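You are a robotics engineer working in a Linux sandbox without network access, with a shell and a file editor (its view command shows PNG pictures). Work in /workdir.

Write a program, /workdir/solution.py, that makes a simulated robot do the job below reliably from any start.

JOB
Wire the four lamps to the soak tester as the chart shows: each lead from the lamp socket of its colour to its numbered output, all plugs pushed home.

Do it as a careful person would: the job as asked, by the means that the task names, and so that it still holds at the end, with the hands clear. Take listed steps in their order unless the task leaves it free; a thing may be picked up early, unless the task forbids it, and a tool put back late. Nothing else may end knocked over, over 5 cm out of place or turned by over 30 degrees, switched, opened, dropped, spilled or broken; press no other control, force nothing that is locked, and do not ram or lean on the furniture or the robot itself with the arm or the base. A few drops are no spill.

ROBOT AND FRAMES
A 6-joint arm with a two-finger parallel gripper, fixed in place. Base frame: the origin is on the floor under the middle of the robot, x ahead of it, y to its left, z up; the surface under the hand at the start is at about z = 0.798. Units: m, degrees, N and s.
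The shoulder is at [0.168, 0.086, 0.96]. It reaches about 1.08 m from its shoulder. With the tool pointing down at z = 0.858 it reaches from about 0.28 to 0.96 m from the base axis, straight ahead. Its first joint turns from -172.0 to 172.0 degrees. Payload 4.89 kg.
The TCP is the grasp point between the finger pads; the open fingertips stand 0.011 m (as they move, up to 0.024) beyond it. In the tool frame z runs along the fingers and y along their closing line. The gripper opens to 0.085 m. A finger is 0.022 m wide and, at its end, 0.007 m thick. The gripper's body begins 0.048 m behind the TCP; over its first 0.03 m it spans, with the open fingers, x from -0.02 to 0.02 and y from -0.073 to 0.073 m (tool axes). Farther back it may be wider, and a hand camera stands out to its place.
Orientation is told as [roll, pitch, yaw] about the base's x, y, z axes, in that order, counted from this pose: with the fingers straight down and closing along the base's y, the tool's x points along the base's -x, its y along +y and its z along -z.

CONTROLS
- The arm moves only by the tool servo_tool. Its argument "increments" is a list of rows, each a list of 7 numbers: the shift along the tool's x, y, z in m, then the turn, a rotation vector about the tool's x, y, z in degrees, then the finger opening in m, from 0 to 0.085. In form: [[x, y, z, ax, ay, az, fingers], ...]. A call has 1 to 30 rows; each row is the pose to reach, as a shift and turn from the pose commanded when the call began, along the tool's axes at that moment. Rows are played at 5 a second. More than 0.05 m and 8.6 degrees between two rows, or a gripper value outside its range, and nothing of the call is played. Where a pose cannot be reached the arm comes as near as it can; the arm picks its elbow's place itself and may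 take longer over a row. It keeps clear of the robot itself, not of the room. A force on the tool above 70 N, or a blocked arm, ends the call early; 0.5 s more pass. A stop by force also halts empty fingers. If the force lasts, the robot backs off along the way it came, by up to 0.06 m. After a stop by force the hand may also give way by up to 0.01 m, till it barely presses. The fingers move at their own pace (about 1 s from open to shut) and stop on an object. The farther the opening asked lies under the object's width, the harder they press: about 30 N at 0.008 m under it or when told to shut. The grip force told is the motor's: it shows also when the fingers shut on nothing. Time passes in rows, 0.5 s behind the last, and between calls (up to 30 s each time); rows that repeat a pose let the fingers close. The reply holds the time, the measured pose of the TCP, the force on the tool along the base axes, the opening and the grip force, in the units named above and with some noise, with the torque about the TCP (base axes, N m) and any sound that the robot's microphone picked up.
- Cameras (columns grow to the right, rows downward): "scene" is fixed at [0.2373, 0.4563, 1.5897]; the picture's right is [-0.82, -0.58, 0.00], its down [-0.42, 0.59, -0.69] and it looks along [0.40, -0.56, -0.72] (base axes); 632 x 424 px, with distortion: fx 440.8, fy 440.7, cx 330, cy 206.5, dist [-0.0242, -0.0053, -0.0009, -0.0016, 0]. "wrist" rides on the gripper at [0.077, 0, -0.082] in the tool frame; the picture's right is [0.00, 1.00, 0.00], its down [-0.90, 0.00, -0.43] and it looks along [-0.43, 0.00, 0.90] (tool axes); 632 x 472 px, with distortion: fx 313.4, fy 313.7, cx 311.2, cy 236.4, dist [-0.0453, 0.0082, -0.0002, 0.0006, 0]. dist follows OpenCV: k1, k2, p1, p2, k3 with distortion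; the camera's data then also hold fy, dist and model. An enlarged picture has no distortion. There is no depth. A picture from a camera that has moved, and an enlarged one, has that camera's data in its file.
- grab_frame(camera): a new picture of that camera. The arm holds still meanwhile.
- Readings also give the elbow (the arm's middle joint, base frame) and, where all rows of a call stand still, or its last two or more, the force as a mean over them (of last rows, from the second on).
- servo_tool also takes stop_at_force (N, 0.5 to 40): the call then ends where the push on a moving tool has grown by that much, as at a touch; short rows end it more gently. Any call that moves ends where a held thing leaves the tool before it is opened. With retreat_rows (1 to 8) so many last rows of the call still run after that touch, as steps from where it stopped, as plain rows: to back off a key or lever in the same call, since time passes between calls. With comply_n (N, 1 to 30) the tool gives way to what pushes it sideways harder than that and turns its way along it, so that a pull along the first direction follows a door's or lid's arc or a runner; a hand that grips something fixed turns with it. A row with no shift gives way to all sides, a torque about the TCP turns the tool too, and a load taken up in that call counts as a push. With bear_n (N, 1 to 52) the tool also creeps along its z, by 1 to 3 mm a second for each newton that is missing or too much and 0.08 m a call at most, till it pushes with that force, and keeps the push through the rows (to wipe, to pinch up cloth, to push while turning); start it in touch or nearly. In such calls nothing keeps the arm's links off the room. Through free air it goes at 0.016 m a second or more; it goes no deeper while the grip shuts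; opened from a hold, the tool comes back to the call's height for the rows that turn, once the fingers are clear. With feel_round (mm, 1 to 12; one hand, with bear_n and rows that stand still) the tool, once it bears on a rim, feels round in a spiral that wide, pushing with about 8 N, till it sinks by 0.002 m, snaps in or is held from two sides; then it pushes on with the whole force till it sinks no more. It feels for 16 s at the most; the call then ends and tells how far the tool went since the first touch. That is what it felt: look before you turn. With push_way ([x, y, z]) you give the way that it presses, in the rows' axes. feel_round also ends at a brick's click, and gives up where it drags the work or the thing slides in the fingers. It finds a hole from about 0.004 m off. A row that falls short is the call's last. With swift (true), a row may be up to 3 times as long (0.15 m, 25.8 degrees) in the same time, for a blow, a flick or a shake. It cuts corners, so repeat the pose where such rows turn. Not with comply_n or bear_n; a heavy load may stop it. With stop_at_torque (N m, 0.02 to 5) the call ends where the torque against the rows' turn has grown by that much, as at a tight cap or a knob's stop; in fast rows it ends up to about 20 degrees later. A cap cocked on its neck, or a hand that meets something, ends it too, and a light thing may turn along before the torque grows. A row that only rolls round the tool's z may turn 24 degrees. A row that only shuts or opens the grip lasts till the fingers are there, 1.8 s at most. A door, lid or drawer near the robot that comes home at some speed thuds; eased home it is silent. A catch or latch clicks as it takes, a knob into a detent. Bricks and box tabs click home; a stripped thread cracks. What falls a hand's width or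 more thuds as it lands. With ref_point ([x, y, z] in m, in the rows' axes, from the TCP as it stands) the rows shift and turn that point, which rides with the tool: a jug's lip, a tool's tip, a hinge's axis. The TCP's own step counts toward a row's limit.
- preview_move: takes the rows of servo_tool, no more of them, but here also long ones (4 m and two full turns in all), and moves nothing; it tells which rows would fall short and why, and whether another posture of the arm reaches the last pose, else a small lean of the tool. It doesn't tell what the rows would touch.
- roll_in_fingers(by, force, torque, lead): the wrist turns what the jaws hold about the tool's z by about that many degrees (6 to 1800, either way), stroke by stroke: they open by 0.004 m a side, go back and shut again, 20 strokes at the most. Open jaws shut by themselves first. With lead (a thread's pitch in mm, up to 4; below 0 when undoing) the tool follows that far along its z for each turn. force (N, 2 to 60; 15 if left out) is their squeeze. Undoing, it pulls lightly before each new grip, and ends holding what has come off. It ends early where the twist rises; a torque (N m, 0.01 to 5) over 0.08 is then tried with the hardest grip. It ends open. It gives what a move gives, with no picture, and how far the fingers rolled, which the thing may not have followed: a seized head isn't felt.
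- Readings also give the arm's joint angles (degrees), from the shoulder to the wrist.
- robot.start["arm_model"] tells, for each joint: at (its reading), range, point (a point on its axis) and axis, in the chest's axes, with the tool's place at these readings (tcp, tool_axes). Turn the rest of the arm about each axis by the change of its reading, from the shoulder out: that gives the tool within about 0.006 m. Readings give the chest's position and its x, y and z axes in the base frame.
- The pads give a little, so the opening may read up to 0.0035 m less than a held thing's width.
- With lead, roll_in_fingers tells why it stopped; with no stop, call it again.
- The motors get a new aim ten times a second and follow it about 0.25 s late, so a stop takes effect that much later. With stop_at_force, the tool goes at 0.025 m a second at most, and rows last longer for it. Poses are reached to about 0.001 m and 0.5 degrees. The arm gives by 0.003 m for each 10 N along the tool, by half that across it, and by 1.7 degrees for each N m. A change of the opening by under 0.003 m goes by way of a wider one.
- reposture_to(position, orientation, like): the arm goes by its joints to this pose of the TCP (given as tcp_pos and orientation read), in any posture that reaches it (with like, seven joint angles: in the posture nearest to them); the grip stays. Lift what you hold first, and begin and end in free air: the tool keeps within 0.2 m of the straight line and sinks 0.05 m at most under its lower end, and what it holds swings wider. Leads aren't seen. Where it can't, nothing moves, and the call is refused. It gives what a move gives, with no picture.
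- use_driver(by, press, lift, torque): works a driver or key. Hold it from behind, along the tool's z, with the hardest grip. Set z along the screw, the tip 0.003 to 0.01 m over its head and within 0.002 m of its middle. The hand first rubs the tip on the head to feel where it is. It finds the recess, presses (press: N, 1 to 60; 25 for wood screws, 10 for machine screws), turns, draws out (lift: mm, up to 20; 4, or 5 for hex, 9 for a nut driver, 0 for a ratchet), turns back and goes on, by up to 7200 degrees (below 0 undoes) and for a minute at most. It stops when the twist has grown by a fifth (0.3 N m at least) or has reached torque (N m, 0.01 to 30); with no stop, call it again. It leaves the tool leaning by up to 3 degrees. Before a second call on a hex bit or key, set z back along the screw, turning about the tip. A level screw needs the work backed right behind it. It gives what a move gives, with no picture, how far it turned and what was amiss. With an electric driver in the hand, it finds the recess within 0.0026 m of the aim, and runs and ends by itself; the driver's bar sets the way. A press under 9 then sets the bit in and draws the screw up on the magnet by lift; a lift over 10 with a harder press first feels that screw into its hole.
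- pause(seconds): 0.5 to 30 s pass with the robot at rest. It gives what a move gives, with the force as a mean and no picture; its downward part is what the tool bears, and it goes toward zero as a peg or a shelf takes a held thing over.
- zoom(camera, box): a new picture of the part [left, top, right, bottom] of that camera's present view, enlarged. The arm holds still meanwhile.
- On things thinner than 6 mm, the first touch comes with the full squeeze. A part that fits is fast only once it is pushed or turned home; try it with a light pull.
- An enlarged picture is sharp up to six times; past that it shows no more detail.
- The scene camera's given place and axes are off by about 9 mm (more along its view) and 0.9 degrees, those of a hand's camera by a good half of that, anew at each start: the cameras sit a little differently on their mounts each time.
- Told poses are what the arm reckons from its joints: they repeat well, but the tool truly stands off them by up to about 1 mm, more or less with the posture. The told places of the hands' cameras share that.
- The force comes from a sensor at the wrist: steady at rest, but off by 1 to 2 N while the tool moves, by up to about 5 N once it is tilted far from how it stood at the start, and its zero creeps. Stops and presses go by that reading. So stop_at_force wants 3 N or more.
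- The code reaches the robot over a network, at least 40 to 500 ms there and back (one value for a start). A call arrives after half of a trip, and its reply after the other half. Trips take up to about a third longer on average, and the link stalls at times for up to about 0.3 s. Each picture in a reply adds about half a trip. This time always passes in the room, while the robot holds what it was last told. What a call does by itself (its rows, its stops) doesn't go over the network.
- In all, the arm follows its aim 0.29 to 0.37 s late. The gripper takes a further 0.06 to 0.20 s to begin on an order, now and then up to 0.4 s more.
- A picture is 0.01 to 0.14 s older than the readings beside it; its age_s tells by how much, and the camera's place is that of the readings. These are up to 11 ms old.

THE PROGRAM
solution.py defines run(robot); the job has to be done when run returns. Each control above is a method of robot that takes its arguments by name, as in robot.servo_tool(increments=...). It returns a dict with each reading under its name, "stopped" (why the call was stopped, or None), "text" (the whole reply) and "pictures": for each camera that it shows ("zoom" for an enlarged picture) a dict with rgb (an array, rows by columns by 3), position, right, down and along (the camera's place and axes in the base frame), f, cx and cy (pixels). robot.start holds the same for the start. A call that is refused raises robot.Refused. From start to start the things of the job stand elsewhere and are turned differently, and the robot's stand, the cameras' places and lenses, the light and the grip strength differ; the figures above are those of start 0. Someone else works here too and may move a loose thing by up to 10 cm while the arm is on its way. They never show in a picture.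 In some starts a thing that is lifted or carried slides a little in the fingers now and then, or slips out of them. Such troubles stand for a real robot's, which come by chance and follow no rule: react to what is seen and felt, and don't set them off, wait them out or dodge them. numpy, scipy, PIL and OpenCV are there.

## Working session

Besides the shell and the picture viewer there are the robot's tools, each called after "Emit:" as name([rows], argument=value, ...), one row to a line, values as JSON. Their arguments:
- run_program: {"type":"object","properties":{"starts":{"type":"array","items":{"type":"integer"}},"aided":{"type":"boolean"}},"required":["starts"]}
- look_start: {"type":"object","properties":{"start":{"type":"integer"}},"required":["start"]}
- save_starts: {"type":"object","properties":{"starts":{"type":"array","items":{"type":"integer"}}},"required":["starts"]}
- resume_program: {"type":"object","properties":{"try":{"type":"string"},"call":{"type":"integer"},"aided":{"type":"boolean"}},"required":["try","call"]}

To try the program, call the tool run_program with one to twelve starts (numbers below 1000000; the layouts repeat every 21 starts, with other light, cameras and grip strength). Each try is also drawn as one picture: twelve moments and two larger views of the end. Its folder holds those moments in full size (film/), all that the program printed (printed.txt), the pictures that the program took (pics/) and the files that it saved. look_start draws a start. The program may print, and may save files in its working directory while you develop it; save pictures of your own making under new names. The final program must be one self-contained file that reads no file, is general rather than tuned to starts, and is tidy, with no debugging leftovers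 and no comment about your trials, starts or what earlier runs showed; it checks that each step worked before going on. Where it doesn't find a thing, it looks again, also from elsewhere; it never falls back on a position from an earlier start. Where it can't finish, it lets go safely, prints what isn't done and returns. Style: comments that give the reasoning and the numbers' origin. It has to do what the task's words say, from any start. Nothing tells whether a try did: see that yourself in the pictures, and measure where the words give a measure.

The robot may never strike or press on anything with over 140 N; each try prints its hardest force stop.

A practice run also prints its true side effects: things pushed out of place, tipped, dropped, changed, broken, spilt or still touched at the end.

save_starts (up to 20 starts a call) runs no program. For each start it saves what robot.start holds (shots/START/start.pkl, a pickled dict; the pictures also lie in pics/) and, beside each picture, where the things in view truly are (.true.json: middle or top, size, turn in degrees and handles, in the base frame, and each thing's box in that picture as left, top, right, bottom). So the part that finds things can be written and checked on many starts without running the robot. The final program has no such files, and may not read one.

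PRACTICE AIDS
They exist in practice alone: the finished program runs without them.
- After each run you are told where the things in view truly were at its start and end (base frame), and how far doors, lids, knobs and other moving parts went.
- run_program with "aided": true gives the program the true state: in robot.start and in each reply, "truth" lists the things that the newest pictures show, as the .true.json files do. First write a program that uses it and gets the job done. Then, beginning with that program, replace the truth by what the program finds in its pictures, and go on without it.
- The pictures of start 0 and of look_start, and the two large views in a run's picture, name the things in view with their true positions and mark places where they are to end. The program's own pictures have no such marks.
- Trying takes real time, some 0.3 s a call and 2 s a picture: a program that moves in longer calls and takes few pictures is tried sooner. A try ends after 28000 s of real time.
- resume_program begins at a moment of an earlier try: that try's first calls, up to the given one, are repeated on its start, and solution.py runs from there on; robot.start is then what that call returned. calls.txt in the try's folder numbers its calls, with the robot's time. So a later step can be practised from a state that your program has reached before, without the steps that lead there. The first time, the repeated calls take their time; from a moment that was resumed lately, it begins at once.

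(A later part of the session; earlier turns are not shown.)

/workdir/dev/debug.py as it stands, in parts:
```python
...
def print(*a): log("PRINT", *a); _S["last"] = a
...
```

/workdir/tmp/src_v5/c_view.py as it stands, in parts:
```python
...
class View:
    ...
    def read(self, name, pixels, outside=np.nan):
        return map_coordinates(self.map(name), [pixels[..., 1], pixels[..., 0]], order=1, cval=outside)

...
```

```bash
cd /workdir; cat src/a_head.py src/f_plan.py; cat dev/conf.py dev/debug.py
```

```text
"""Wire four lamps to the soak tester as the chart shows."""

import functools
import itertools
import re
from collections import Counter

import cv2
import numpy as np
from scipy.ndimage import gaussian_filter1d, label, map_coordinates
from scipy.optimize import least_squares, linear_sum_assignment
from scipy.signal import convolve
from scipy.spatial.transform import Rotation

UP = np.array([0.0, 0.0, 1.0])
TOOL_DOWN = np.diag([-1.0, 1.0, -1.0])  # tool axes at orientation [0, 0, 0]

# The plug, measured in enlarged pictures: a coloured cylinder with the pin at
# its front and a black sleeve at its back.  Its "centre" is the cylinder's.
PLUG_R, PLUG_HALF, PIN = 0.0075, 0.013, 0.010
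CORD_R, CORD_LENGTH = 0.002, 0.255

# The fixture, triangulated from hand-camera pictures.  Its frame has the origin
# amid the row of lamp sockets, in their face; x runs to the tester, y along the
# row towards lamp A and output 1.  Where it stands is found anew in every run.
PITCH = 0.06
COLUMN_Y = 0.21 - PITCH * np.arange(8)
SOCKETS = np.array([[0.0, y, 0.0] for y in COLUMN_Y]
                   + [[0.08, y, 0.0048] for y in COLUMN_Y])
RING_R = [0.0149] * 8 + [0.0125] * 8
TABLE_Z, RIM_Z, STRIP_Z = -0.0561, 0.003, 0.011
LAMP_Y = (0.18, 0.06, -0.06, -0.18)
STRIP_Y = [y + side for y in LAMP_Y for side in (0.025, -0.025)]
# Its solid parts as boxes: x from, to; y from, to; top.
SOLIDS = np.array(
    [[-2.0, 2.0, -2.0, 2.0, TABLE_Z],                                # table
     [-0.215, 0.115, -0.252, 0.252, -0.045],                         # base board
     [0.055, 0.110, -0.247, 0.247, 0.0048],                          # tester
     [0.108, 0.116, -0.247, 0.247, 0.047]]                           # its number plate
    + [[-0.185, -0.045, y - 0.0515, y + 0.0515, RIM_Z] for y in LAMP_Y]
    + [[-0.180, -0.050, y - 0.0175, y + 0.0175, STRIP_Z] for y in STRIP_Y]
    + [[-0.018, 0.018, y - 0.049, y + 0.049, 0.0] for y in LAMP_Y]   # socket boxes
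    + [[-0.207, -0.022, y - 0.016, y + 0.016, 0.0] for y in LAMP_Y])  # lamp clamps

# The fingertips stand this far beyond the TCP at openings under 0.035 m.
TIP_Z, FINGER_HALF = 0.0237, 0.011


class Trouble(Exception):
    """A step did not work out; the caller looks again and retries."""


# ---------------------------------------------------------------- geometry

def unit(v):
    v = np.asarray(v, float)
    return v / np.linalg.norm(v, axis=-1, keepdims=True)


def turn(rotation_vector):
    """Rotation matrix of a rotation vector in degrees."""
    return Rotation.from_rotvec(np.asarray(rotation_vector, float), degrees=True).as_matrix()


def turn_of(matrix):
    return Rotation.from_matrix(matrix).as_rotvec(degrees=True)


def turn_onto(a, b):
    """The smallest rotation that takes direction a to direction b."""
    axis = np.cross(a, b)
    size = np.linalg.norm(axis)
    return turn(axis / max(size, 1e-12) * np.degrees(np.arctan2(size, a @ b)))


def level(v):
    return unit([v[0], v[1], 0.0])


def segment_distance(points, a, b):
    """Distance of points from the segment a-b."""
    t = np.clip((points - a) @ (b - a) / max((b - a) @ (b - a), 1e-12), 0, 1)
    return np.linalg.norm(points - a - t[..., None] * (b - a), axis=-1)


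# ---------------------------------------------------------------- planning

# A plug lies flat and goes in upright, so it is gripped at a slant, from behind.  The
# fingers stay behind its front face, and the camera stays clear of the bench both ways.
SLANT, BITE, OPEN = 40.0, 0.0068, 0.028
PINCH = 0.018  # the opening for taking a cord
BACK_OFF = 0.04  # the last look at a plug is taken this far back along the fingers


class Grip:
    """A way to hold a plug.  `back` points from its axis to the camera's side; `bite` is how
    far the fingertips reach past the axis.  With `skew` the closing fingers turn the plug."""

    def __init__(self, plug, back, slant=SLANT, bite=BITE, skew=0.0):
        self.seen, self.opening = plug, OPEN + 0.0005 * abs(skew)
        pin = turn(back * skew) @ plug.pin
        self.plug = Plug(plug.along(-0.005) + 0.005 * pin, pin)
        cos, sin = np.cos(np.radians(slant)), np.sin(np.radians(slant))
        x, z = pin * sin + back * cos, pin * cos - back * sin
        self.r = np.c_[x, np.cross(z, x), z]
        corner = self.plug.along(PLUG_HALF - 0.003 - 2 * FINGER_HALF * sin) - back * bite
        self.p = corner - self.r @ [-FINGER_HALF, 0, TIP_Z]
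        self.held = self.plug.seen_from(self.p, self.r)
        self.cost = 0.0

    def backed(self, distance):
        return self.p - distance * self.r[:, 2], self.r


# Ways to grip as (cost, roll about the plug, slant, bite, skew), the firmest first.
GRIPS = sorted((abs(roll) / 12 + abs(slant - SLANT) / 6 + (BITE - bite) * 700 + abs(skew) / 9,
                roll, slant, bite, skew)
               for roll in (0, -7, 7, *range(-165, -14, 15), *range(15, 181, 15))
               for slant in (SLANT, 43, 46, 49, 35, 30, 24)
               for bite in (BITE, 0.0058, 0.0048, 0.0038, 0.0028)
               for skew in ((0, -10, 10, -20, 20, -30, 30) if abs(roll) < 10 else (0,)))


def upright(held, heading):
    """Tool axes that point the held plug down, with the fingers along the heading."""
    across = unit(UP - held.pin[2] * held.pin)
    return np.c_[-UP, heading, np.cross(-UP, heading)] @ np.array([held.pin, across, np.cross(held.pin, across)])


class Bench:
    """What stands on the bench, and the moves that keep clear of it."""

    def __init__(self, arm, fixture, chart=None):
        self.arm, self.fixture, self.chart = arm, fixture, chart
        self.seated = set()  # sockets that hold a plug

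    def plug_in(self, socket):
        return Plug(self.fixture.sockets[socket] + PLUG_HALF * UP, -UP)

    def gap(self, p, r, opening, q=None, plugs=(), besides=None):
        """The least distance of the hand, and with q of the wrist too, from the things."""
        balls = hand_balls(round(opening, 3))
        centres, radii = p + balls[:, :3] @ r.T, balls[:, 3]
        if q is not None:
            wrist = self.arm.model.balls(q)
            centres, radii = np.vstack([centres, wrist[:, :3]]), np.r_[radii, wrist[:, 3]]
        distance = self.fixture.distance(centres)
        if self.chart is not None:  # its place is known to a centimetre
            distance = np.minimum(distance, self.chart.distance(centres) - 0.012)
        for plug in [*plugs, *(self.plug_in(s) for s in self.seated - {besides})]:
            distance = np.minimum(distance, segment_distance(centres, plug.along(0.01), plug.along(-0.018)) - PLUG_R)
        return float((distance - radii).min())

    def among_leads(self, p, r):
        """Whether the hand is down where the arches of plugged leads stand."""
        balls = hand_balls(OPEN)
        x, y, z = self.fixture.local(p + balls[:, :3] @ r.T).T
        return any(np.any((np.hypot(x - SOCKETS[s, 0], y - SOCKETS[s, 1]) < 0.06 + balls[:, 3])
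                          & (z < 0.11 + balls[:, 3])) for s in self.seated)

    def passable(self, poses, q, margin):
        """Whether the arm can follow the poses from joint angles q and keep a margin."""
        joints = self.arm.joints_along(poses, q)
        return joints is not None and all(self.gap(p, r, max(OPEN, self.arm.opening), q) >= margin
                                          for (p, r), q in zip(poses, joints))

    def clear(self, stations, point=np.zeros(3), margin=0.003):
        """Whether a path from here can be taken.  Out of a tight place, it need only not get tighter."""
        arm = self.arm
        here = self.gap(arm.aim_p, arm.aim_r, max(OPEN, arm.opening), arm.q)
        poses = arm.rows(stations, point)
        return self.passable(poses, arm.q, min(margin, here - 0.001)) and arm.allows(poses)

    def route(self, p, r):
        """Stations to a pose with an empty hand: up, across and down."""
        arm = self.arm
        if arm.model.solve(p, r) is None:
            return None
        for mind_leads in (True, False):
            for height in (0.06, 0.11, 0.16, 0.22):
                for inward in (0.0, 0.06):  # far out, the arm cannot rise without drawing in
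                    ends = []
                    for place, rot in ((arm.aim_p, arm.aim_r), (p, r)):
                        rise = max(0.0, self.fixture.pose[2] + height - place[2])
                        ends.append((place + rise * UP + min(inward, rise) * level(arm.model.points[0] - place), rot))
                    risen = arm.joints_along(arm.rows(ends[:1]))
                    across = risen and arm.swing(*ends[1], start=ends[0], q=risen[-1])
                    poses = across and arm.rows(across, start=ends[0])
                    if (poses and self.passable(poses, risen[-1], 0.01)
                            and not (mind_leads and any(self.among_leads(*pose) for pose in poses))
                            and self.clear([ends[0], *across, (p, r)], margin=0.001)):
                        return [ends[0], *across, (p, r)]
        return None

    def plugging_axes(self, held, socket, depth=PIN):
        """Tool axes for pushing the held plug this deep into a socket, the best first.  At a lamp
        socket the hand leans over the lamps.  At the tester it leans along the row, over the outputs
        that are still free, so that the cord can trail off sideways to the lamps."""
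        for degrees in (0, -12, 12, -25, 25, -40, 40) if socket < 8 else (-68, -60, -76, -50, -84, -40, -25, 0):
            r = upright(held, self.fixture.heading(degrees))
            p = self.fixture.sockets[socket] - depth * UP - r @ held.tip
            q = self.arm.model.solve(p, r)
            if (q is not None and self.gap(p, r, OPEN, q, besides=socket) > 0.001
                    and self.arm.joints_along([(p + 0.05 * UP, r), (p - 0.06 * r[:, 2], r)], q) is not None):
                yield r

    def within_reach(self, grip):
        """Whether the arm can come to a grip and lift from it, with a little to spare."""
        model, behind = self.arm.model, grip.backed(BACK_OFF)[0]
        q = model.solve(grip.p, grip.r)
        poses = [(p, grip.r) for p in (grip.p, (grip.p + behind) / 2, behind, behind + 0.05 * UP, grip.p + 0.03 * UP)]
        joints = q is not None and self.arm.joints_along(poses, q)
        return bool(joints) and all(model.margin(q) > 2 and self.gap(*pose, grip.opening, q) > 0.0012
                                    for pose, q in zip(poses, joints))

    def grips(self, plug, socket, plugs=(), cords=np.zeros((0, 3))):
        """The grips on a plug that can be made and suit the socket, the best first.
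        `plugs` and the points on `cords` are things that the fingers must not land on."""
        top = UP - plug.pin[2] * plug.pin
        top = unit(top) if np.linalg.norm(top) > 0.2 else unit(np.cross(plug.pin, self.fixture.y))
        cords = cords[np.linalg.norm(cords - plug.centre, axis=1) < 0.04]
        suits, reached = {}, {}
        for cost, roll, slant, bite, skew in GRIPS:
            if abs(roll) > 50 and abs(plug.pin[2]) < 0.5:
                continue
            grip = Grip(plug, turn(plug.pin * roll) @ top, slant, bite, skew)
            if not (reached.get((roll, slant, skew), True) and suits.get((slant, bite), True)):
                continue
            x, y, z = ((cords - grip.p) @ grip.r).T
            if np.any((np.abs(x) < FINGER_HALF + CORD_R) & (z < TIP_Z + CORD_R)
                      & (np.abs(y) < grip.opening / 2 + 0.0085)):
                continue
            # 1.4 mm at the round model of a fingertip is 0.6 mm at its true corner.
            if any(self.gap(*grip.backed(d), grip.opening, None, plugs) < 0.0014
                   for d in (0.0, 0.012, 0.025, BACK_OFF)):
                continue
            if (roll, slant, skew) not in reached:
                reached[roll, slant, skew] = self.within_reach(grip)
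            if (slant, bite) not in suits:
                suits[slant, bite] = next(self.plugging_axes(grip.held, socket), None) is not None
            if reached[roll, slant, skew] and suits[slant, bite]:
                grip.cost = cost
                yield grip

    def pinch(self, points, plugs, cords):
        """The tool pose that takes a flat-lying cord from above, at the first of the points where
        there is room, or None.  `cords` holds the points of all cords nearby, this one too."""
        for point in points:
            near = cords[np.linalg.norm(cords - point, axis=1) < 0.009]
            middle = np.r_[near.mean(0)[:2], point[2]]
            along = level(np.linalg.svd((near - middle) * [1, 1, 0], full_matrices=False)[2][0] + 1e-9)
            across = np.cross(UP, along)
            x, y = np.abs((cords - middle) @ np.c_[along, across]).T
            if len(near) < 20 or np.any((x < FINGER_HALF + CORD_R) & (y > 0.005) & (y < PINCH / 2 + 0.009)):
                continue
            p = middle + (TIP_Z - CORD_R) * UP  # the fingertips on the surface
            for r in (np.c_[along, -across, -UP], np.c_[-along, across, -UP]):
                q = self.arm.model.solve(p, r) if self.gap(p + 0.002 * UP, r, PINCH, None, plugs) > 0.001 else None
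                if q is not None and self.arm.model.follow(q, p + 0.06 * UP, r) is not None:
                    return p, r
        return None


TRACE_IN = ["wire", "pick", "take", "lay", "plug_in", "unplug", "set_down", "press_home", "move_by_cord", "lay_out", "inspect", "fetch_from_lamps"]
TRACE_OUT = ["hanging"]
Job.TIME_LIMIT = 1800


# ======== development tracing (not part of the final program)
import time as _time
np.set_printoptions(precision=3, suppress=True, linewidth=200)
_S = {"t": 0.0, "pics": 0, "calls": 0, "job": None, "t0": _time.time()}
def log(*a):
    _print(f"[{_S['t']:.0f}s c{_S['calls']} p{_S['pics']}]", *[round(x, 4) if isinstance(x, float) else x for x in a], file=_LOG, flush=True)
import builtins as _b
_print = _b.print; _LOG = open("log.txt", "w")
def print(*a): log("PRINT", *a); _S["last"] = a
class _Robot:
    def __init__(self, robot): self._r = robot; self.start = robot.start; self.Refused = robot.Refused
    def __getattr__(self, name):
        def call(**kw):
            reply = getattr(self._r, name)(**kw)
            _S["reply"] = reply if name != "preview_move" else _S.get("reply"); _S["calls"] += 1; _S["t"] = reply.get("time_s", _S["t"]); _S["pics"] += len(reply.get("pictures") or {})
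            if reply.get("stopped"): log("STOP", reply["stopped"])
            if "out of reach" in reply["text"]: log("REACH", [l for l in reply["text"].splitlines() if "reach" in l])
            if "would fall short" in reply: log("PREVIEW", reply["would fall short"][:150])
            for line in reply["text"].splitlines():
                if any(w in line for w in ("sound", "click", "thud", "heard")): log("SOUND", line[:200])
            return reply
        return call
def _show(x):
    f = _S["job"].fixture
    if isinstance(x, Grip): return f"Grip(c={f.local(x.plug.centre)} pin={x.plug.pin @ f.r} cost={x.cost:.1f} held={x.held.centre*1e3} {np.degrees(np.arccos(x.held.pin[2])):.0f})"
    if isinstance(x, Plug): return f"Plug(c={f.local(x.centre)} pin={x.pin @ f.r} s={x.support:.2f})"
    if isinstance(x, np.ndarray) and x.size > 9 or isinstance(x, View) or callable(x): return "."
    if isinstance(x, (list, tuple)): return "[" + " ".join(_show(y) for y in x) + "]"
    return str(x)
def truth_of(colour):
    f = _S["job"].fixture; out = []
    for t in _S["reply"].get("truth", []):
        c = f.local(t["centre"]) if "centre" in t else None
        if colour + " plug" in t["name"] and abs(c[1]) < 0.26 and np.linalg.norm(SOCKETS + [0, 0, 0.013] - c, axis=1).min() > 0.008:
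            out.append(f"TRUE c={c} yaw={(t['yaw'] - 90 - f.pose[3]) % 360:.0f} tilt={t['tilt']}")
    return out
def truth_near(c):
    f = _S["job"].fixture
    return [f"TRUE c={f.local(t['centre'])} yaw={(t['yaw'] - 90 - f.pose[3]) % 180:.0f} tilt={t['tilt']}" for t in _S["reply"].get("truth", []) if "plug" in t["name"] and np.linalg.norm(t["centre"] - c) < 0.03]
def _trace(name, result=False):
    inner = getattr(Job, name)
    def outer(self, *a, **k):
        _S["job"] = self
        if not result: log(">", name, *[_show(x) for x in a])
        out = inner(self, *a, **k)
        if result: log("<", name, _show(out))
        return out
    setattr(Job, name, outer)
for _n in TRACE_IN: _trace(_n)
for _n in TRACE_OUT: _trace(_n, True)
_read = Job.read
def _read2(self, v):
    _S["job"] = self
    log("CAL", list(np.round(self.fixture.pose, 5).tolist()), list(np.round(self.camera.mount_error, 5).tolist()), self.camera.cast.tolist())
    _read(self, v)
    log("CHART", self.wiring, self.fixture.local(self.bench.chart.origin), np.degrees(np.arcsin(self.bench.chart.r[:, 0] @ self.fixture.x)))
Job.read = _read2
_run = run
def run(robot):
    try: _run(_Robot(robot))
    finally: log("END real", round(_time.time() - _S["t0"])); _print(*_S.get("last", ""))
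```

```bash
cd /workdir; diff -r tmp/src_v4 src; cat tmp/l1.py tmp/l3.py; cat dev/sum.sh
```

```text
diff -r tmp/src_v4/b_arm.py src/b_arm.py
188,189c188,200
<         poses = self.rows([(p, r)], step=0.005)
<         return not self.play(poses + poses[-1:] * 2, stop_at_force=force)
---
>         poses, way = self.rows([(p, r)], step=0.005), unit(p - self.aim_p)
>         if self.play(poses + poses[-1:] * 2, stop_at_force=force):
>             return False
>         if "on the row's line" in self.stopped:  # the measured pose is off by what the touch bends
>             self.aim_p, self.aim_r = p + way * ((self.p - p) @ way), r
>         return True
> 
>     def recentre(self):
>         """At rest in free air, poses are reached to about 1 mm.  Any more is an error in the
>         commanded pose as kept here, which a stop has left behind."""
>         if np.linalg.norm(self.aim_p - self.p) > 0.0016:
>             log("recentre", (self.aim_p - self.p) * 1e3, turn_of(self.aim_r @ self.r.T))  # DEV
>             self.aim_p = self.p
diff -r tmp/src_v4/g_job.py src/g_job.py
14,16c14,16
<     # comes to lie some 40 mm nearer to the tester and 18 mm towards -y, which is then amid the
<     # lamp's flat top, 85 mm wide.  Later tries take other places.
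<     LANDINGS = ((-0.16, 0.018), (-0.16, 0.008), (-0.145, 0.026), (-0.16, -0.002), (-0.13, 0.018), (-0.145, -0.01))
---
>     # comes to lie some 45 mm nearer to the tester and 24 mm towards -y, which is then amid the
>     # lamp's flat top, 80 mm wide.  A lead that was bent before drifts less, so later tries differ.
>     LANDINGS = ((-0.16, 0.024), (-0.16, 0.015), (-0.145, 0.024), (-0.16, 0.004), (-0.13, 0.018), (-0.145, -0.005))
161,164c161,165
<     def pick(self, grip, socket, views=()):
<         """Look again from just before the grip, in case the plug was moved, and take it.
<         On the lamps, the earlier `views` add the plug's height; there its own cord, which rises
<         behind it, would seem to lie in the way, so only the table's cords are minded."""
---
>     def pick(self, grip, socket, views=(), neighbours=()):
>         """Look again from just before the grip, in case the plug was moved, and take it.  `neighbours`
>         are plugs that the fingers may now hide.  On the lamps, the earlier `views` add the plug's
>         height; there its own cord, which rises behind it, would seem to lie in the way, so only the
>         table's cords are minded."""
175c176
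<                 mine, *things = self.loose_things(view, colour)
---
>                 mine, plugs, cords = self.loose_things(view, colour)
177c178
<                 found = plug is not None
---
>                 found, things = plug is not None, ([*plugs, *neighbours], cords)
238c239
<                 self.pick(grip, socket)
---
>                 self.pick(grip, socket, neighbours=[plug for plug in plugs if plug is not grip.seen])
330c331
<         """Where to let the free end down.  The cord draws it a fifth of the way to the output's column."""
---
>         """Where to let the free end down.  The cord draws it a third of the way to the output's column."""
334c335
<         return self.fixture.at([x, lamp + aside - 0.2 * (column - lamp), STRIP_Z])
---
>         return self.fixture.at([x, lamp + aside - (column - lamp) / 3, STRIP_Z])
442a444
>             arm.recentre()
import re,glob,sys,numpy as np
np.set_printoptions(precision=0,suppress=True,linewidth=200)
rows=[]
for d in sorted(sum([glob.glob(f'runs/{r}_*') for r in sys.argv[1:]],[])):
    cur=None
    for l in open(d+'/log.txt'):
        m=re.search(r'VARIANT (\S+)',l)
        if m: var=m[1]
        if m and cur is not None and cur.get('var') is None: cur['var']=var
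        m=re.search(r'> lay (\d+) (\d+)',l)
        if m: cur=dict(d=d[5:],s=int(m[1]),tr=int(m[2]),t=l.split()[0],res=None,ok=True,true=None); rows.append(cur); continue
        if cur is None: continue
        m=re.search(r'\] laying (\S+) (\S+)',l)
        if m: cur['f']=(m[1],m[2])
        m=re.search(r'< hanging \[(.*)\]',l)
        if m: cur['hang']=m[1]
        m=re.search(r'\] top .*?c=\[(.*?)\]',l)
        if m and cur['true'] is None: cur['true']=np.array(m[1].split(),float)
        m=re.search(r'\] side Plug\(c=\[(.*?)\] pin=\[(.*?)\]',l)
        if m and cur['res'] is None: cur['res']=np.array(m[1].split(),float); cur['pin']=np.array(m[2].split(),float)
        if 'cannot be gripped' in l: cur['ok']=False
        if 'plug_in' in l and int(l.split()[-1])<8: cur=None
for s in range(15,7,-1):
    lamp=[.18,.06,-.06,-.18][(s-8)//2]
    print('output',s,'lamp',lamp)
    for tr,va in [(t,v) for t in (0,1,2) for v in sorted({str(r.get('var')) for r in rows})]:
        out=[]
        for r in rows:
            if r['s']==s and r['tr']==tr and str(r.get('var'))==va:
                p=r['true'] if r['true'] is not None else r['res']
                out.append(('' if r['ok'] else 'X')+('?' if p is None else '%d,%+d'%(p[0]*1e3,(p[1]-lamp)*1e3))+('' if r.get('f',('0','0'))==('0','0') else '*'))
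        if out: print('  try',tr,va,' '.join(out))
exec(open('tmp/l2.py').read().split("if __name__")[0])
for fresh in (True,False):
  for va in sorted({r['var'] for r in rows}):
    for name,f in (('near',lambda r:r['pick'][1][0]<0),('far',lambda r:r['pick'][1][0]>0)) if fresh else (('',lambda r:True),):
      for par in (1,0):
        R=[r for r in rows if r['fresh']==fresh and r['var']==va and f(r) and r['s']%2==par]
        if not R: continue
        lamp=lambda r:[.18,.06,-.06,-.18][(r['s']-8)//2]
        G=[r for r in R if r['ok'] and r['res'] is not None]
        hd=[(np.degrees(np.arctan2(r['pin'][1],r['pin'][0]))%360)-180 for r in G]
        pos=lambda r:r['true'] if r['true'] is not None else r['res']
        F=''.join('?' if pos(r) is None else '+' if pos(r)[1]>lamp(r) else '-' for r in R if not r['ok'])
        q=lambda v:np.round(np.percentile(v,[15,50,85])).astype(int) if len(v) else ''
        print('fresh' if fresh else 're   ',va,name,'odd ' if par else 'even','n',len(R),'fails',''.join(sorted(F)),'pin',q(hd),'x',q([r['res'][0]*1e3 for r in G]),'y',q([(r['res'][1]-lamp(r))*1e3 for r in G]))
#!/bin/bash
for d in /workdir/runs/$1_*; do echo "== ${d##*/}"; grep -E "PRINT|REACH|STOP|recentre|verdict|heard:.*(pop|thud)|> (press_home|unplug|set_down|lay_out|move_by_cord|fetch_from_lamps)" $d/log.txt | awk '/cannot be gripped/{printf "%s relay%s ", $1, $6; skip=2; nl=1; next} skip>0 && /unplug|heard: pop/{skip--; next} /verdict 0 set\(\) set\(\) set\(\)|All eight/{next} {if(nl) print ""; nl=0; print} END{if(nl) print ""}' | sed -E 's/: the force on the tool changed.*//; s/ +/ /g' | cut -c1-170; done
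```

```bash
cd /workdir; cat tmp/l2.py; python3 - <<'E'
import sys
sys.argv=['x','025','028']
exec(open('tmp/l2.py').read().split("if __name__")[0])
from itertools import groupby
for (d,s),g in groupby(rows,key=lambda r:(r['d'],r['s'])):
    g=list(g)
    if len(g)<2: continue
    lamp=[.18,.06,-.06,-.18][(s-8)//2]
    out=[]
    for r in g:
        p=r['true'] if r['true'] is not None else r['res']
        out.append('%s[t%d v%s]'%(('' if r['ok'] else 'X')+('?' if p is None else '%d,%+d,z%d'%(p[0]*1e3,(p[1]-lamp)*1e3,p[2]*1e3)),r['tr'],r.get('var')))
    print(d,s,' '.join(out))
E
```

```text
import re,glob,sys,numpy as np
rows=[]
for d in sorted(sum([glob.glob(f'runs/{r}_*') for r in sys.argv[1:]],[])):
    cur=None; pick=None
    for l in open(d+'/log.txt'):
        m=re.search(r' CAL \[(.*?)\]',l)
        if m: yaw=float(m[1].split(',')[3])
        m=re.search(r'> take Grip\(c=\[(.*?)\] pin=\[(.*?)\]',l)
        if m: pick=(np.array(m[1].split(),float),np.array(m[2].split(),float))
        m=re.search(r'> lay (\d+) (\d+)',l)
        if m: cur=dict(d=d[5:],s=int(m[1]),fresh=abs(pick[1][2])<.7,pick=pick,res=None,ok=True,true=None,var='-124',hang=None); rows.append(cur); continue
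        if cur is None: continue
        m=re.search(r'VARIANT (.+)',l)
        if m: cur['var']=m[1]
        m=re.search(r'\] laying (\S+) (\S+) \[(.*)\]',l)
        if m: v=np.array(m[3].split(),float); cur['final']=np.degrees(np.arctan2(v[1],v[0]))
        m=re.search(r'< hanging \[(.*)\]',l)
        if m:
            v=np.array(m[1].split(),float)
            if abs(v[2]+.21)>1e-6: cur['hang']=((np.degrees(np.arctan2(v[1],v[0]))-yaw)%360-360,np.hypot(*v[:2])*1e3,v[2]*1e3)
        m=re.search(r'\] top .*?c=\[(.*?)\]',l)
        if m and cur['true'] is None: cur['true']=np.array(m[1].split(),float)
        m=re.search(r'\] side Plug\(c=\[(.*?)\] pin=\[(.*?)\]',l)
        if m and cur['res'] is None: cur['res']=np.array(m[1].split(),float); cur['pin']=np.array(m[2].split(),float)
        if 'cannot be gripped' in l: cur['ok']=False
        if '> pick' in l or '> unplug' in l: cur=None
if __name__=='__main__':
  for fresh in (True,False):
    for va in sorted({r['var'] for r in rows}):
        R=[r for r in rows if r['fresh']==fresh and r['var']==va]
        H=[r for r in R if r['hang']]
        print('fresh',fresh,va,'n',len(R),'fail',sum(not r['ok'] for r in R),'hang seen',len(H))
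        for a,b in ((-400,-180),(-180,-170),(-170,-160),(-160,-150),(-150,-140),(-140,-130),(-130,0)):
            S=[r for r in H if a<=r['hang'][0]<b]
            if S: print('    ',a,b,'n',len(S),'fail',sum(not r['ok'] for r in S),'reach %.0f z %.0f'%tuple(np.mean([r['hang'][1:] for r in S],0)))
        if fresh:
            for name,f in (('+y near',lambda c,p:c[1]>0 and p[0]<0),('+y far',lambda c,p:c[1]>0 and p[0]>0),('-y near',lambda c,p:c[1]<0 and p[0]<0),('-y far',lambda c,p:c[1]<0 and p[0]>0)):
                S=[r for r in R if f(*r['pick'])]
                if S: print('    ',name,len(S),'fail',sum(not r['ok'] for r in S),'hang',np.round(np.median([r['hang'][0] for r in S if r['hang']] or [0])))Traceback (most recent call last):
  File "<stdin>", line 12, in <module>
KeyError: 'tr'
```

```bash
cd /workdir; sed -i "s/cur=dict(d=d\[5:\],s=int(m\[1\]),fresh/cur=dict(d=d[5:],s=int(m[1]),tr=int(m[2]),fresh/" tmp/l2.py; cat > tmp/l4.py <<'E'
import sys
exec(open('tmp/l2.py').read().split("if __name__")[0])
from itertools import groupby
for (d,s),g in groupby(rows,key=lambda r:(r['d'],r['s'])):
    g=list(g)
    if len(g)<2: continue
    lamp=[.18,.06,-.06,-.18][(s-8)//2]
    out=[]
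    for r in g:
        p=r['true'] if r['true'] is not None else r['res']
        out.append('%s[%s]'%(('' if r['ok'] else 'X')+('?' if p is None else '%d,%+d,z%d'%(p[0]*1e3,(p[1]-lamp)*1e3,p[2]*1e3)),r.get('var')))
    print(d,s,' '.join(out))
E
python3 tmp/l4.py 025 028; python3 tmp/l3.py 025 028
```

```text
025_start1 15 X?[-124] -118,-16,z19[-124]
025_start1 13 X-107,-53,z-31[-124] -132,-8,z21[-124]
025_start1 11 X-94,-56,z-32[-124] -120,-9,z19[-124]
025_start1 10 ?[-124] X-32,+31,z-33[-124] -52,+63,z11[-124]
025_start10 15 X?[-124] -105,-23,z20[-124]
025_start10 11 X-96,-56,z-31[-124] -127,-9,z21[-124]
025_start11 15 X?[-124] -118,-14,z19[-124]
025_start11 9 ?[-124] X?[-124] X-22,-6,z7[-124] -72,-4,z20[-124]
025_start13 11 X-107,-52,z-29[-124] -131,-9,z21[-124]
025_start13 9 X?[-124] X?[-124] -129,+20,z18[-124]
025_start16 8 X?[-124] -145,-3,z19[-124]
025_start18 15 X?[-124] -103,-23,z19[-124]
025_start18 14 X?[-124] -136,+0,z19[-124]
025_start18 13 X-103,-55,z-28[-124] -136,-2,z21[-124]
025_start18 9 X-118,-62,z8[-124] -118,-14,z18[-124]
025_start2 11 X-120,-61,z6[-124] -122,-16,z20[-124]
025_start4 12 X-61,+66,z-25[-124] -145,-6,z19[-124]
025_start4 10 X-115,+56,z9[-124] -140,-10,z19[-124]
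025_start4 9 X?[-124] -129,-8,z19[-124]
025_start5 15 X?[-124] -115,-14,z19[-124]
025_start5 8 X?[-124] -132,-6,z19[-124]
025_start7 14 X?[-124] -132,-12,z20[-124]
025_start7 12 X-112,-2,z22[-124] -127,-9,z18[-124]
025_start9 15 X?[-124] -119,-14,z18[-124]
025_start9 14 X?[-124] -129,-11,z18[-124]
028_start12 15 X?[-104] -118,-7,z19[-124]
028_start12 14 X?[-104] -130,-8,z19[-124]
028_start12 13 X-104,-54,z-28[-104] -128,+8,z21[-104]
028_start12 11 X-100,-53,z-30[-104] -125,+0,z20[-124]
028_start12 10 X-94,-68,z-28[-104] -137,-1,z19[-104]
028_start14 15 X?[-104] -120,-4,z20[-124]
028_start14 13 X-109,-51,z-30[-124] -132,+1,z21[-104]
028_start14 11 X-102,-52,z-30[-104] -126,-2,z20[-104]
028_start14 9 X?[-104] -129,-28,z20[-104]
028_start15 15 X?[-104] -119,-4,z20[-124]
028_start17 11 ?[-104] -107,-8,z19[-124]
028_start17 10 X-92,-67,z-28[-124] -132,-3,z19[-104]
028_start17 9 X?[-124] -125,+1,z19[-104]
028_start19 15 X-81,-30,z21[-104] -112,-3,z19[-104]
028_start21 15 X?[-104] -118,+0,z18[-104]
028_start21 13 X-107,+56,z9[-124] X-116,+56,z10[-124] X-119,+57,z9[-104] X?[-124] X?[-124] X?[-104]
028_start21 9 X?[-104] -106,+19,z19[-124]
028_start22 12 X-100,-64,z-28[-124] -147,-9,z19[-124]
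028_start22 9 X?[-104] -121,-8,z19[-104]
028_start3 15 X?[-124] -120,-8,z18[-124]
028_start3 14 X?[-104] -133,-10,z18[-124]
028_start3 11 X?[-104] -114,+4,z21[-104]
028_start3 9 X-105,-56,z-33[-124] -133,-1,z18[-124]
028_start30 15 X?[-104] -123,-5,z19[-124]
028_start30 13 X-105,-52,z-29[-104] -137,-31,z19[-124]
028_start30 12 X?[-104] -144,+0,z18[-124]
028_start30 11 X-125,-60,z6[-124] X-124,-54,z-32[-124] -135,+20,z21[-124]
028_start30 10 X?[-104] -133,-5,z19[-124]
028_start30 9 X-35,+39,z-31[-104] -118,+21,z19[-104]
028_start34 15 X?[-124] -118,-3,z18[-124]
028_start34 11 X-101,-49,z-32[-104] -126,+1,z19[-104]
028_start34 10 X-88,-63,z-28[-124] -124,-1,z18[-104]
028_start6 15 X?[-104] -119,-3,z19[-104]
028_start6 14 X?[-104] -126,+1,z19[-124]
028_start6 11 X-132,-62,z6[-124] X-120,-59,z-32[-104] -133,+23,z21[-124]
028_start6 10 X-94,-66,z-28[-104] -135,-4,z19[-104]
028_start6 9 X?[-104] -126,-2,z18[-124]
028_start8 15 X?[-104] -114,-5,z20[-124]
028_start8 14 X?[-124] -120,-23,z20[-104]
028_start8 11 X-111,-52,z-30[-124] -128,-1,z20[-124]
028_start8 9 X?[-104] -126,-13,z19[-104]
fresh -104 near odd  n 28 fails +------????????????? pin [-60 -45 -39] x [-124 -106  -86] y [-22   8  31]
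fresh -104 near even n 12 fails --???? pin [-28 -18  -9] x [-117 -112 -111] y [-10  -2   5]
fresh -104 far odd  n 1 fails  pin [-44 -44 -44] x [-123 -123 -123] y [6 6 6]
fresh -104 far even n 13 fails ? pin [-31 -27 -17] x [-135 -128 -122] y [-4  3 17]
fresh -124 near odd  n 60 fails ------------???????????? pin [-48 -45 -41] x [-113 -104  -86] y [-27 -10  -1]
fresh -124 near even n 44 fails ++----????? pin [-30 -20  -4] x [-117 -111 -103] y [-15  -7   1]
fresh -124 far odd  n 9 fails + pin [-50 -41 -40] x [-123 -116 -106] y [-8  1 28]
fresh -124 far even n 28 fails +? pin [-32 -26 -18] x [-130 -118 -113] y [-6  1 24]
re    -104  odd  n 17 fails +-? pin [-43 -42 -38] x [-129 -124 -116] y [-9  0  5]
re    -104  even n 5 fails  pin [-16 -12 -11] x [-137 -131 -122] y [-13  -4  -3]
re    -124  odd  n 37 fails +--??? pin [-41 -38 -36] x [-132 -121 -114] y [-15  -6   0]
re    -124  even n 15 fails  pin [-24 -20 -12] x [-145 -133 -127] y [-10  -6   1]
```

```bash
cd /workdir; for s in 028_start12 028_start6 028_start21 025_start18; do echo $s; grep -h " CAL " runs/$s/log.txt | cut -c1-70; grep -h "\] table" runs/$s/log.txt | sed -E "s/Plug\(c=//g; s/ s=[0-9.]+\)//g; s/np.float64//g; s/ +/ /g; s/[']//g" | cut -c1-420 | head -4; done
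```

```text
028_start12
[13s c13 p5] CAL [0.59446, -0.15978, 0.79493, -0.01999] [0.00607, -0.0
[20s c19 p7] table [([-0.107 0.285 -0.049] pin=[-0.985 -0.174 0. ], 0.0), ([-0.21 0.306 -0.049] pin=[-0.991 -0.134 0. ], 0.0), ([ 0.185 0.331 -0.049] pin=[ 0.979 -0.205 0. ], 3.7), ([ 0.079 0.341 -0.049] pin=[ 0.959 0.284 -0.021], 5.3), ([-0.207 0.377 -0.049] pin=[-0.999 -0.052 0. ], 0.0), ([ 0.09 0.395 -0.049] pin=[ 0.994 -0.113 0. ], 2.6), ([ 0.143 0.453 -0.049] pin=[ 0.982 -0.189 0. ], 0.0), ([-0.142 0.51 -0.049] 
[158s c105 p19] table [([ 0.207 -0.304 -0.049] pin=[0.965 0.263 0. ], 2.2), ([-0.088 -0.296 -0.049] pin=[-1. 0.024 0. ], 0.0), ([-0.204 -0.306 -0.049] pin=[-0.992 0.13 0. ], 0.0), ([ 0.084 -0.344 -0.049] pin=[ 0.995 -0.104 0. ], 0.5), ([ 0.167 -0.363 -0.049] pin=[0.997 0.078 0. ], 0.0), ([-0.129 -0.384 -0.049] pin=[-0.996 -0.088 0. ], 0.0), ([-0.087 -0.453 -0.049] pin=[-0.996 -0.087 0. ], 1.6), ([ 0.202 -0.48 -0.049]
[293s c189 p30] table [([-0.206 -0.306 -0.049] pin=[-0.992 0.129 0. ], 0.0), ([ 0.081 -0.349 -0.049] pin=[ 0.993 -0.12 0. ], 0.5), ([ 0.167 -0.363 -0.049] pin=[0.997 0.076 0. ], 0.0), ([-0.129 -0.384 -0.049] pin=[-0.996 -0.087 0. ], 0.0), ([-0.087 -0.453 -0.049] pin=[-0.995 -0.096 0. ], 1.6), ([ 0.202 -0.48 -0.049] pin=[ 0.997 -0.083 -0. ], 0.0)]
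[431s c275 p42] table [([ 0.165 -0.365 -0.049] pin=[0.998 0.066 0. ], 0.0), ([-0.13 -0.388 -0.049] pin=[-0.996 -0.088 0. ], 0.0), ([-0.088 -0.453 -0.049] pin=[-0.995 -0.104 0. ], 1.6), ([ 0.202 -0.48 -0.049] pin=[ 0.997 -0.083 -0. ], 0.0)]
028_start6
[15s c13 p5] CAL [0.69365, -0.05907, 0.79469, 0.13372] [-0.00204, 0.00
[22s c19 p7] table [([ 0.119 0.294 -0.049] pin=[ 0.882 -0.468 -0.061], 7.0), ([-0.177 0.289 -0.049] pin=[-0.982 -0.188 0. ], 1.1), ([ 0.205 0.297 -0.049] pin=[ 0.921 -0.389 0. ], 2.1), ([-0.079 0.36 -0.049] pin=[-0.977 0.215 0. ], 2.7), ([ 0.116 0.363 -0.049] pin=[ 0.999 -0.041 0. ], 1.5), ([-0.181 0.378 -0.049] pin=[-0.999 0.054 0. ], 0.0), ([-0.158 0.428 -0.049] pin=[-0.96 -0.278 0. ], 0.0), ([ 0.122 0.506 -0.049] 
[163s c105 p19] table [([-0.166 -0.306 -0.049] pin=[-0.994 0.108 0. ], 0.0), ([ 0.129 -0.304 -0.049] pin=[0.998 0.057 0. ], 2.2), ([ 0.141 -0.337 -0.049] pin=[ 1. -0.003 0. ], 0.5), ([-0.149 -0.342 -0.049] pin=[-1. -0.023 0. ], 0.0), ([-0.101 -0.397 -0.049] pin=[-0.999 0.043 0. ], 1.0), ([ 0.195 -0.413 -0.049] pin=[ 0.997 -0.074 0. ], 0.0), ([-0.163 -0.439 -0.049] pin=[-1. 0.021 0. ], 0.0), ([ 0.126 -0.456 -0.049] pi
[301s c189 p30] table [([ 0.14 -0.338 -0.049] pin=[0.999 0.037 0. ], 0.0), ([-0.15 -0.345 -0.049] pin=[-0.997 0.076 0. ], 0.0), ([-0.101 -0.397 -0.049] pin=[-0.999 0.043 0. ], 1.0), ([ 0.195 -0.413 -0.049] pin=[ 0.999 -0.044 0. ], 0.0), ([-0.163 -0.44 -0.049] pin=[-0.999 0.035 0. ], 0.0), ([ 0.127 -0.456 -0.049] pin=[ 0.998 -0.056 0. ], 0.0)]
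[390s c244 p39] table [([-0.101 -0.397 -0.049] pin=[-0.999 0.04 0. ], 1.0), ([ 0.195 -0.413 -0.049] pin=[ 0.998 -0.061 -0. ], 0.0), ([-0.163 -0.44 -0.049] pin=[-0.999 0.04 0. ], 0.0), ([ 0.127 -0.456 -0.049] pin=[ 0.998 -0.06 0. ], 0.0)]
028_start21
[16s c13 p5] CAL [0.59427, -0.25997, 0.79578, 0.1568] [-0.0069, -0.002
[23s c19 p7] table [([-0.117 0.283 -0.049] pin=[-0.983 -0.183 0. ], 0.0), ([ 0.177 0.286 -0.049] pin=[ 0.904 -0.427 -0. ], 3.7), ([ 0.083 0.328 -0.049] pin=[ 0.977 0.212 -0.021], 5.3), ([-0.208 0.32 -0.049] pin=[-0.998 -0.058 0. ], 0.0), ([-0.202 0.376 -0.049] pin=[-0.999 -0.032 -0. ], 0.0), ([ 0.095 0.389 -0.049] pin=[0.977 0.214 0. ], 2.6), ([-0.053 0.426 -0.049] pin=[-0.977 -0.213 0. ], 0.0), ([ 0.23 0.487 -0.049]
[173s c105 p19] table [([-0.138 -0.291 -0.049] pin=[-0.993 0.119 -0. ], 0.0), ([ 0.157 -0.303 -0.049] pin=[ 0.962 0.273 -0. ], 2.2), ([ 0.112 -0.316 -0.049] pin=[0.892 0.451 0. ], 2.7), ([-0.076 -0.351 -0.049] pin=[-0.998 -0.062 0. ], 2.6), ([-0.171 -0.384 -0.049] pin=[-0.999 -0.046 0. ], 0.0), ([ 0.212 -0.385 -0.049] pin=[ 0.995 -0.104 0. ], 0.0), ([ 0.12 -0.443 -0.049] pin=[1. 0.013 0. ], 0.0), ([-0.17 -0.444 -0.04
[266s c158 p27] table [([ 0.112 -0.316 -0.049] pin=[0.882 0.471 0. ], 0.0), ([-0.078 -0.355 -0.049] pin=[-0.996 0.088 0. ], 4.2), ([-0.171 -0.384 -0.049] pin=[-0.999 -0.047 0. ], 0.0), ([ 0.211 -0.387 -0.049] pin=[ 0.995 -0.101 0. ], 0.0), ([-0.17 -0.444 -0.049] pin=[-0.982 -0.189 0. ], 1.1), ([ 0.119 -0.443 -0.049] pin=[ 1. -0.001 0. ], 0.0)]
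[631s c365 p53] table [([-0.077 -0.353 -0.049] pin=[-0.994 -0.107 0. ], 2.1), ([ 0.211 -0.386 -0.049] pin=[ 0.994 -0.105 0. ], 0.0), ([-0.171 -0.444 -0.049] pin=[-0.984 -0.179 0. ], 1.1), ([ 0.119 -0.442 -0.049] pin=[1. 0.002 0. ], 0.0)]
025_start18
[14s c13 p5] CAL [0.59449, -0.15958, 0.79492, 0.12618] [-0.00057, 0.00
[21s c19 p7] table [([-0.059 0.291 -0.049] pin=[-0.986 -0.168 0. ], 0.7), ([-0.146 0.319 -0.049] pin=[-1. 0.012 0. ], 0.0), ([ 0.143 0.295 -0.049] pin=[ 0.945 -0.326 0. ], 2.6), ([ 0.155 0.347 -0.048] pin=[ 0.956 -0.294 0.021], 5.3), ([ 0.232 0.344 -0.049] pin=[0.94 0.34 0. ], 2.6), ([-0.137 0.396 -0.049] pin=[-0.987 0.161 0. ], 0.0), ([ 0.147 0.444 -0.049] pin=[ 0.996 -0.085 0. ], 1.0), ([-0.143 0.468 -0.049] pin=[-
[162s c105 p19] table [([-0.112 -0.3 -0.049] pin=[-0.984 0.18 0. ], 0.0), ([ 0.181 -0.335 -0.049] pin=[ 0.992 -0.122 0. ], 1.0), ([-0.208 -0.341 -0.049] pin=[-1. 0.011 0. ], 0.0), ([ 0.082 -0.349 -0.049] pin=[ 0.999 -0.034 0. ], 0.5), ([-0.169 -0.395 -0.049] pin=[-1. -0.014 0. ], 0.0), ([ 0.128 -0.397 -0.049] pin=[ 1. -0.006 0. ], 0.0), ([-0.064 -0.421 -0.049] pin=[-0.981 -0.183 -0.061], 6.0), ([ 0.21 -0.517 -0.049] 
[303s c193 p32] table [([-0.208 -0.342 -0.049] pin=[-1. 0.015 0. ], 0.0), ([ 0.082 -0.351 -0.049] pin=[ 1. -0.009 0. ], 0.0), ([-0.17 -0.397 -0.049] pin=[-1. 0.016 0. ], 0.0), ([ 0.127 -0.398 -0.049] pin=[1. 0.031 0. ], 0.0), ([-0.064 -0.422 -0.049] pin=[-0.982 -0.181 -0.061], 6.0), ([ 0.209 -0.517 -0.049] pin=[ 0.936 -0.351 0. ], 0.0)]
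[447s c281 p45] table [([-0.176 -0.398 -0.049] pin=[-0.996 0.09 0. ], 0.0), ([ 0.12 -0.399 -0.049] pin=[0.999 0.055 0. ], 0.0), ([-0.064 -0.421 -0.049] pin=[-0.981 -0.184 -0.061], 6.0), ([ 0.209 -0.517 -0.049] pin=[ 0.937 -0.348 0. ], 0.0)]
```

```bash
cd /workdir; grep -nE "> lay|> unplug|> take|laying|VARIANT|hanging|\] top|\] side|PRINT" runs/028_start21/log.txt | sed -n 18,75p | sed -E 's/ +/ /g' | cut -c1-200
```

```text
60:[184s c111 p20] > lay 14 0
61:[184s c111 p20] VARIANT -124
62:[193s c114 p20] laying 0 0 [ 0.321 -0.557 -0.766]
63:[200s c116 p21] < hanging [-0.054 -0.034 -0.215]
72:[226s c132 p23] top ['TRUE c=[-0.112 -0.185 0.018] yaw=331 tilt=90']
73:[231s c135 p24] side Plug(c=[-0.112 -0.185 0.018] pin=[-0.878 0.478 -0.005] s=0.90)
76:[237s c138 p25] > take Grip(c=[-0.112 -0.185 0.018] pin=[-0.876 0.483 0.001] cost=0.7 held=[-3.895 -0. 23.144] 40)
90:[271s c161 p28] > take Grip(c=[ 0.111 -0.316 -0.049] pin=[0.884 0.468 0. ] cost=0.0 held=[-3.129 0. 22.501] 40)
92:[276s c164 p28] > lay 13 0
93:[276s c164 p28] VARIANT -124
94:[285s c167 p28] laying 0 0 [ 0.321 -0.556 -0.767]
95:[292s c169 p29] < hanging [-0.076 -0.022 -0.212]
104:[318s c185 p31] top []
105:[323s c188 p32] side Plug(c=[-0.107 -0.003 0.009] pin=[-0.705 0.413 -0.576] s=0.82)
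106:[323s c188 p32] PRINT Output 6: the free end cannot be gripped where it lies.
107:[328s c192 p32] > unplug 13
108:[332s c194 p32] > take Grip(c=[ 0.08 -0.09 0.018] pin=[ 0. 0. -1.] cost=0.0 held=[-3.129 0. 22.501] 40)
111:[339s c198 p32] > lay 13 1
112:[339s c198 p32] VARIANT -124
113:[346s c201 p32] laying 0 0 [ 0.322 -0.558 -0.765]
114:[353s c203 p33] < hanging [-0.06 -0.006 -0.215]
123:[379s c219 p35] top []
124:[384s c222 p36] side Plug(c=[-0.116 -0.003 0.01 ] pin=[-0.753 0.382 -0.536] s=0.76)
125:[384s c222 p36] PRINT Output 6: the free end cannot be gripped where it lies.
126:[389s c226 p36] > unplug 13
127:[393s c228 p36] > take Grip(c=[ 0.08 -0.09 0.018] pin=[ 0. 0. -1.] cost=0.0 held=[-3.129 0. 22.501] 40)
130:[400s c232 p36] > lay 13 2
131:[400s c232 p36] VARIANT -104
132:[407s c235 p36] laying 0 0 [ 0.322 -0.558 -0.765]
133:[414s c237 p37] < hanging [-0.038 -0.04 -0.21 ]
142:[440s c253 p39] top []
143:[445s c256 p40] side Plug(c=[-0.119 -0.002 0.009] pin=[-0.575 0.276 -0.77 ] s=0.93)
144:[445s c256 p40] PRINT Output 6: the free end cannot be gripped where it lies.
145:[450s c260 p40] > unplug 13
146:[454s c262 p40] > take Grip(c=[ 0.08 -0.09 0.018] pin=[ 0. 0. -1.] cost=0.0 held=[-3.129 0. 22.501] 40)
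149:[461s c266 p40] > lay 13 3
150:[461s c266 p40] VARIANT -124
151:[468s c269 p40] laying 0 0 [ 0.321 -0.557 -0.766]
152:[475s c271 p41] < hanging [-0.049 -0.024 -0.21 ]
161:[501s c287 p43] top []
162:[501s c287 p43] PRINT Output 6: the free end cannot be gripped where it lies.
163:[506s c291 p43] > unplug 13
164:[510s c293 p43] > take Grip(c=[ 0.08 -0.09 0.018] pin=[ 0. 0. -1.] cost=0.0 held=[-3.129 0. 22.501] 40)
167:[517s c297 p43] > lay 13 4
168:[517s c297 p43] VARIANT -124
169:[524s c300 p43] laying 0 0 [ 0.321 -0.556 -0.767]
170:[531s c302 p44] < hanging [-0.049 -0.024 -0.21 ]
179:[557s c318 p46] top []
180:[557s c318 p46] PRINT Output 6: the free end cannot be gripped where it lies.
181:[562s c322 p46] > unplug 13
182:[566s c324 p46] > take Grip(c=[ 0.08 -0.09 0.018] pin=[ 0. 0. -1.] cost=0.0 held=[-3.129 0. 22.501] 40)
185:[573s c328 p46] > lay 13 5
186:[573s c328 p46] VARIANT -104
187:[580s c331 p46] laying 0 0 [ 0.321 -0.557 -0.766]
188:[586s c333 p47] < hanging [-0.038 -0.04 -0.21 ]
197:[613s c349 p49] top []
198:[618s c352 p50] side None
199:[620s c355 p51] side None
```

```bash
cd /workdir; cat dev/pics.py; ls runs/028_start21/pics | sed -n 1,10p; python3 dev/pics.py 028_start21 3 0.7 39 41 43 44 46 49
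```

```text
exec(open('/workdir/dev/lib.py').read())
# pics.py RUN cols scale n n n ...   (or RUN:n)
d=sys.argv[1]; cols=int(sys.argv[2]); sc=float(sys.argv[3]); ims=[];lab=[]
for a in sys.argv[4:]:
    dd,n=(a.split(':') if ':' in a else (d,a))
    R=Run(dd); ims.append(cv2.imread(R.files[int(n)-1])); lab.append(a)
mont(ims,'/workdir/tmp/m.png',cols,lab,sc)
000_scene.json
000_scene.png
000_wrist.json
000_wrist.png
001_wrist.json
001_wrist.png
004_wrist.json
004_wrist.png
008_wrist.json
008_wrist.png
```

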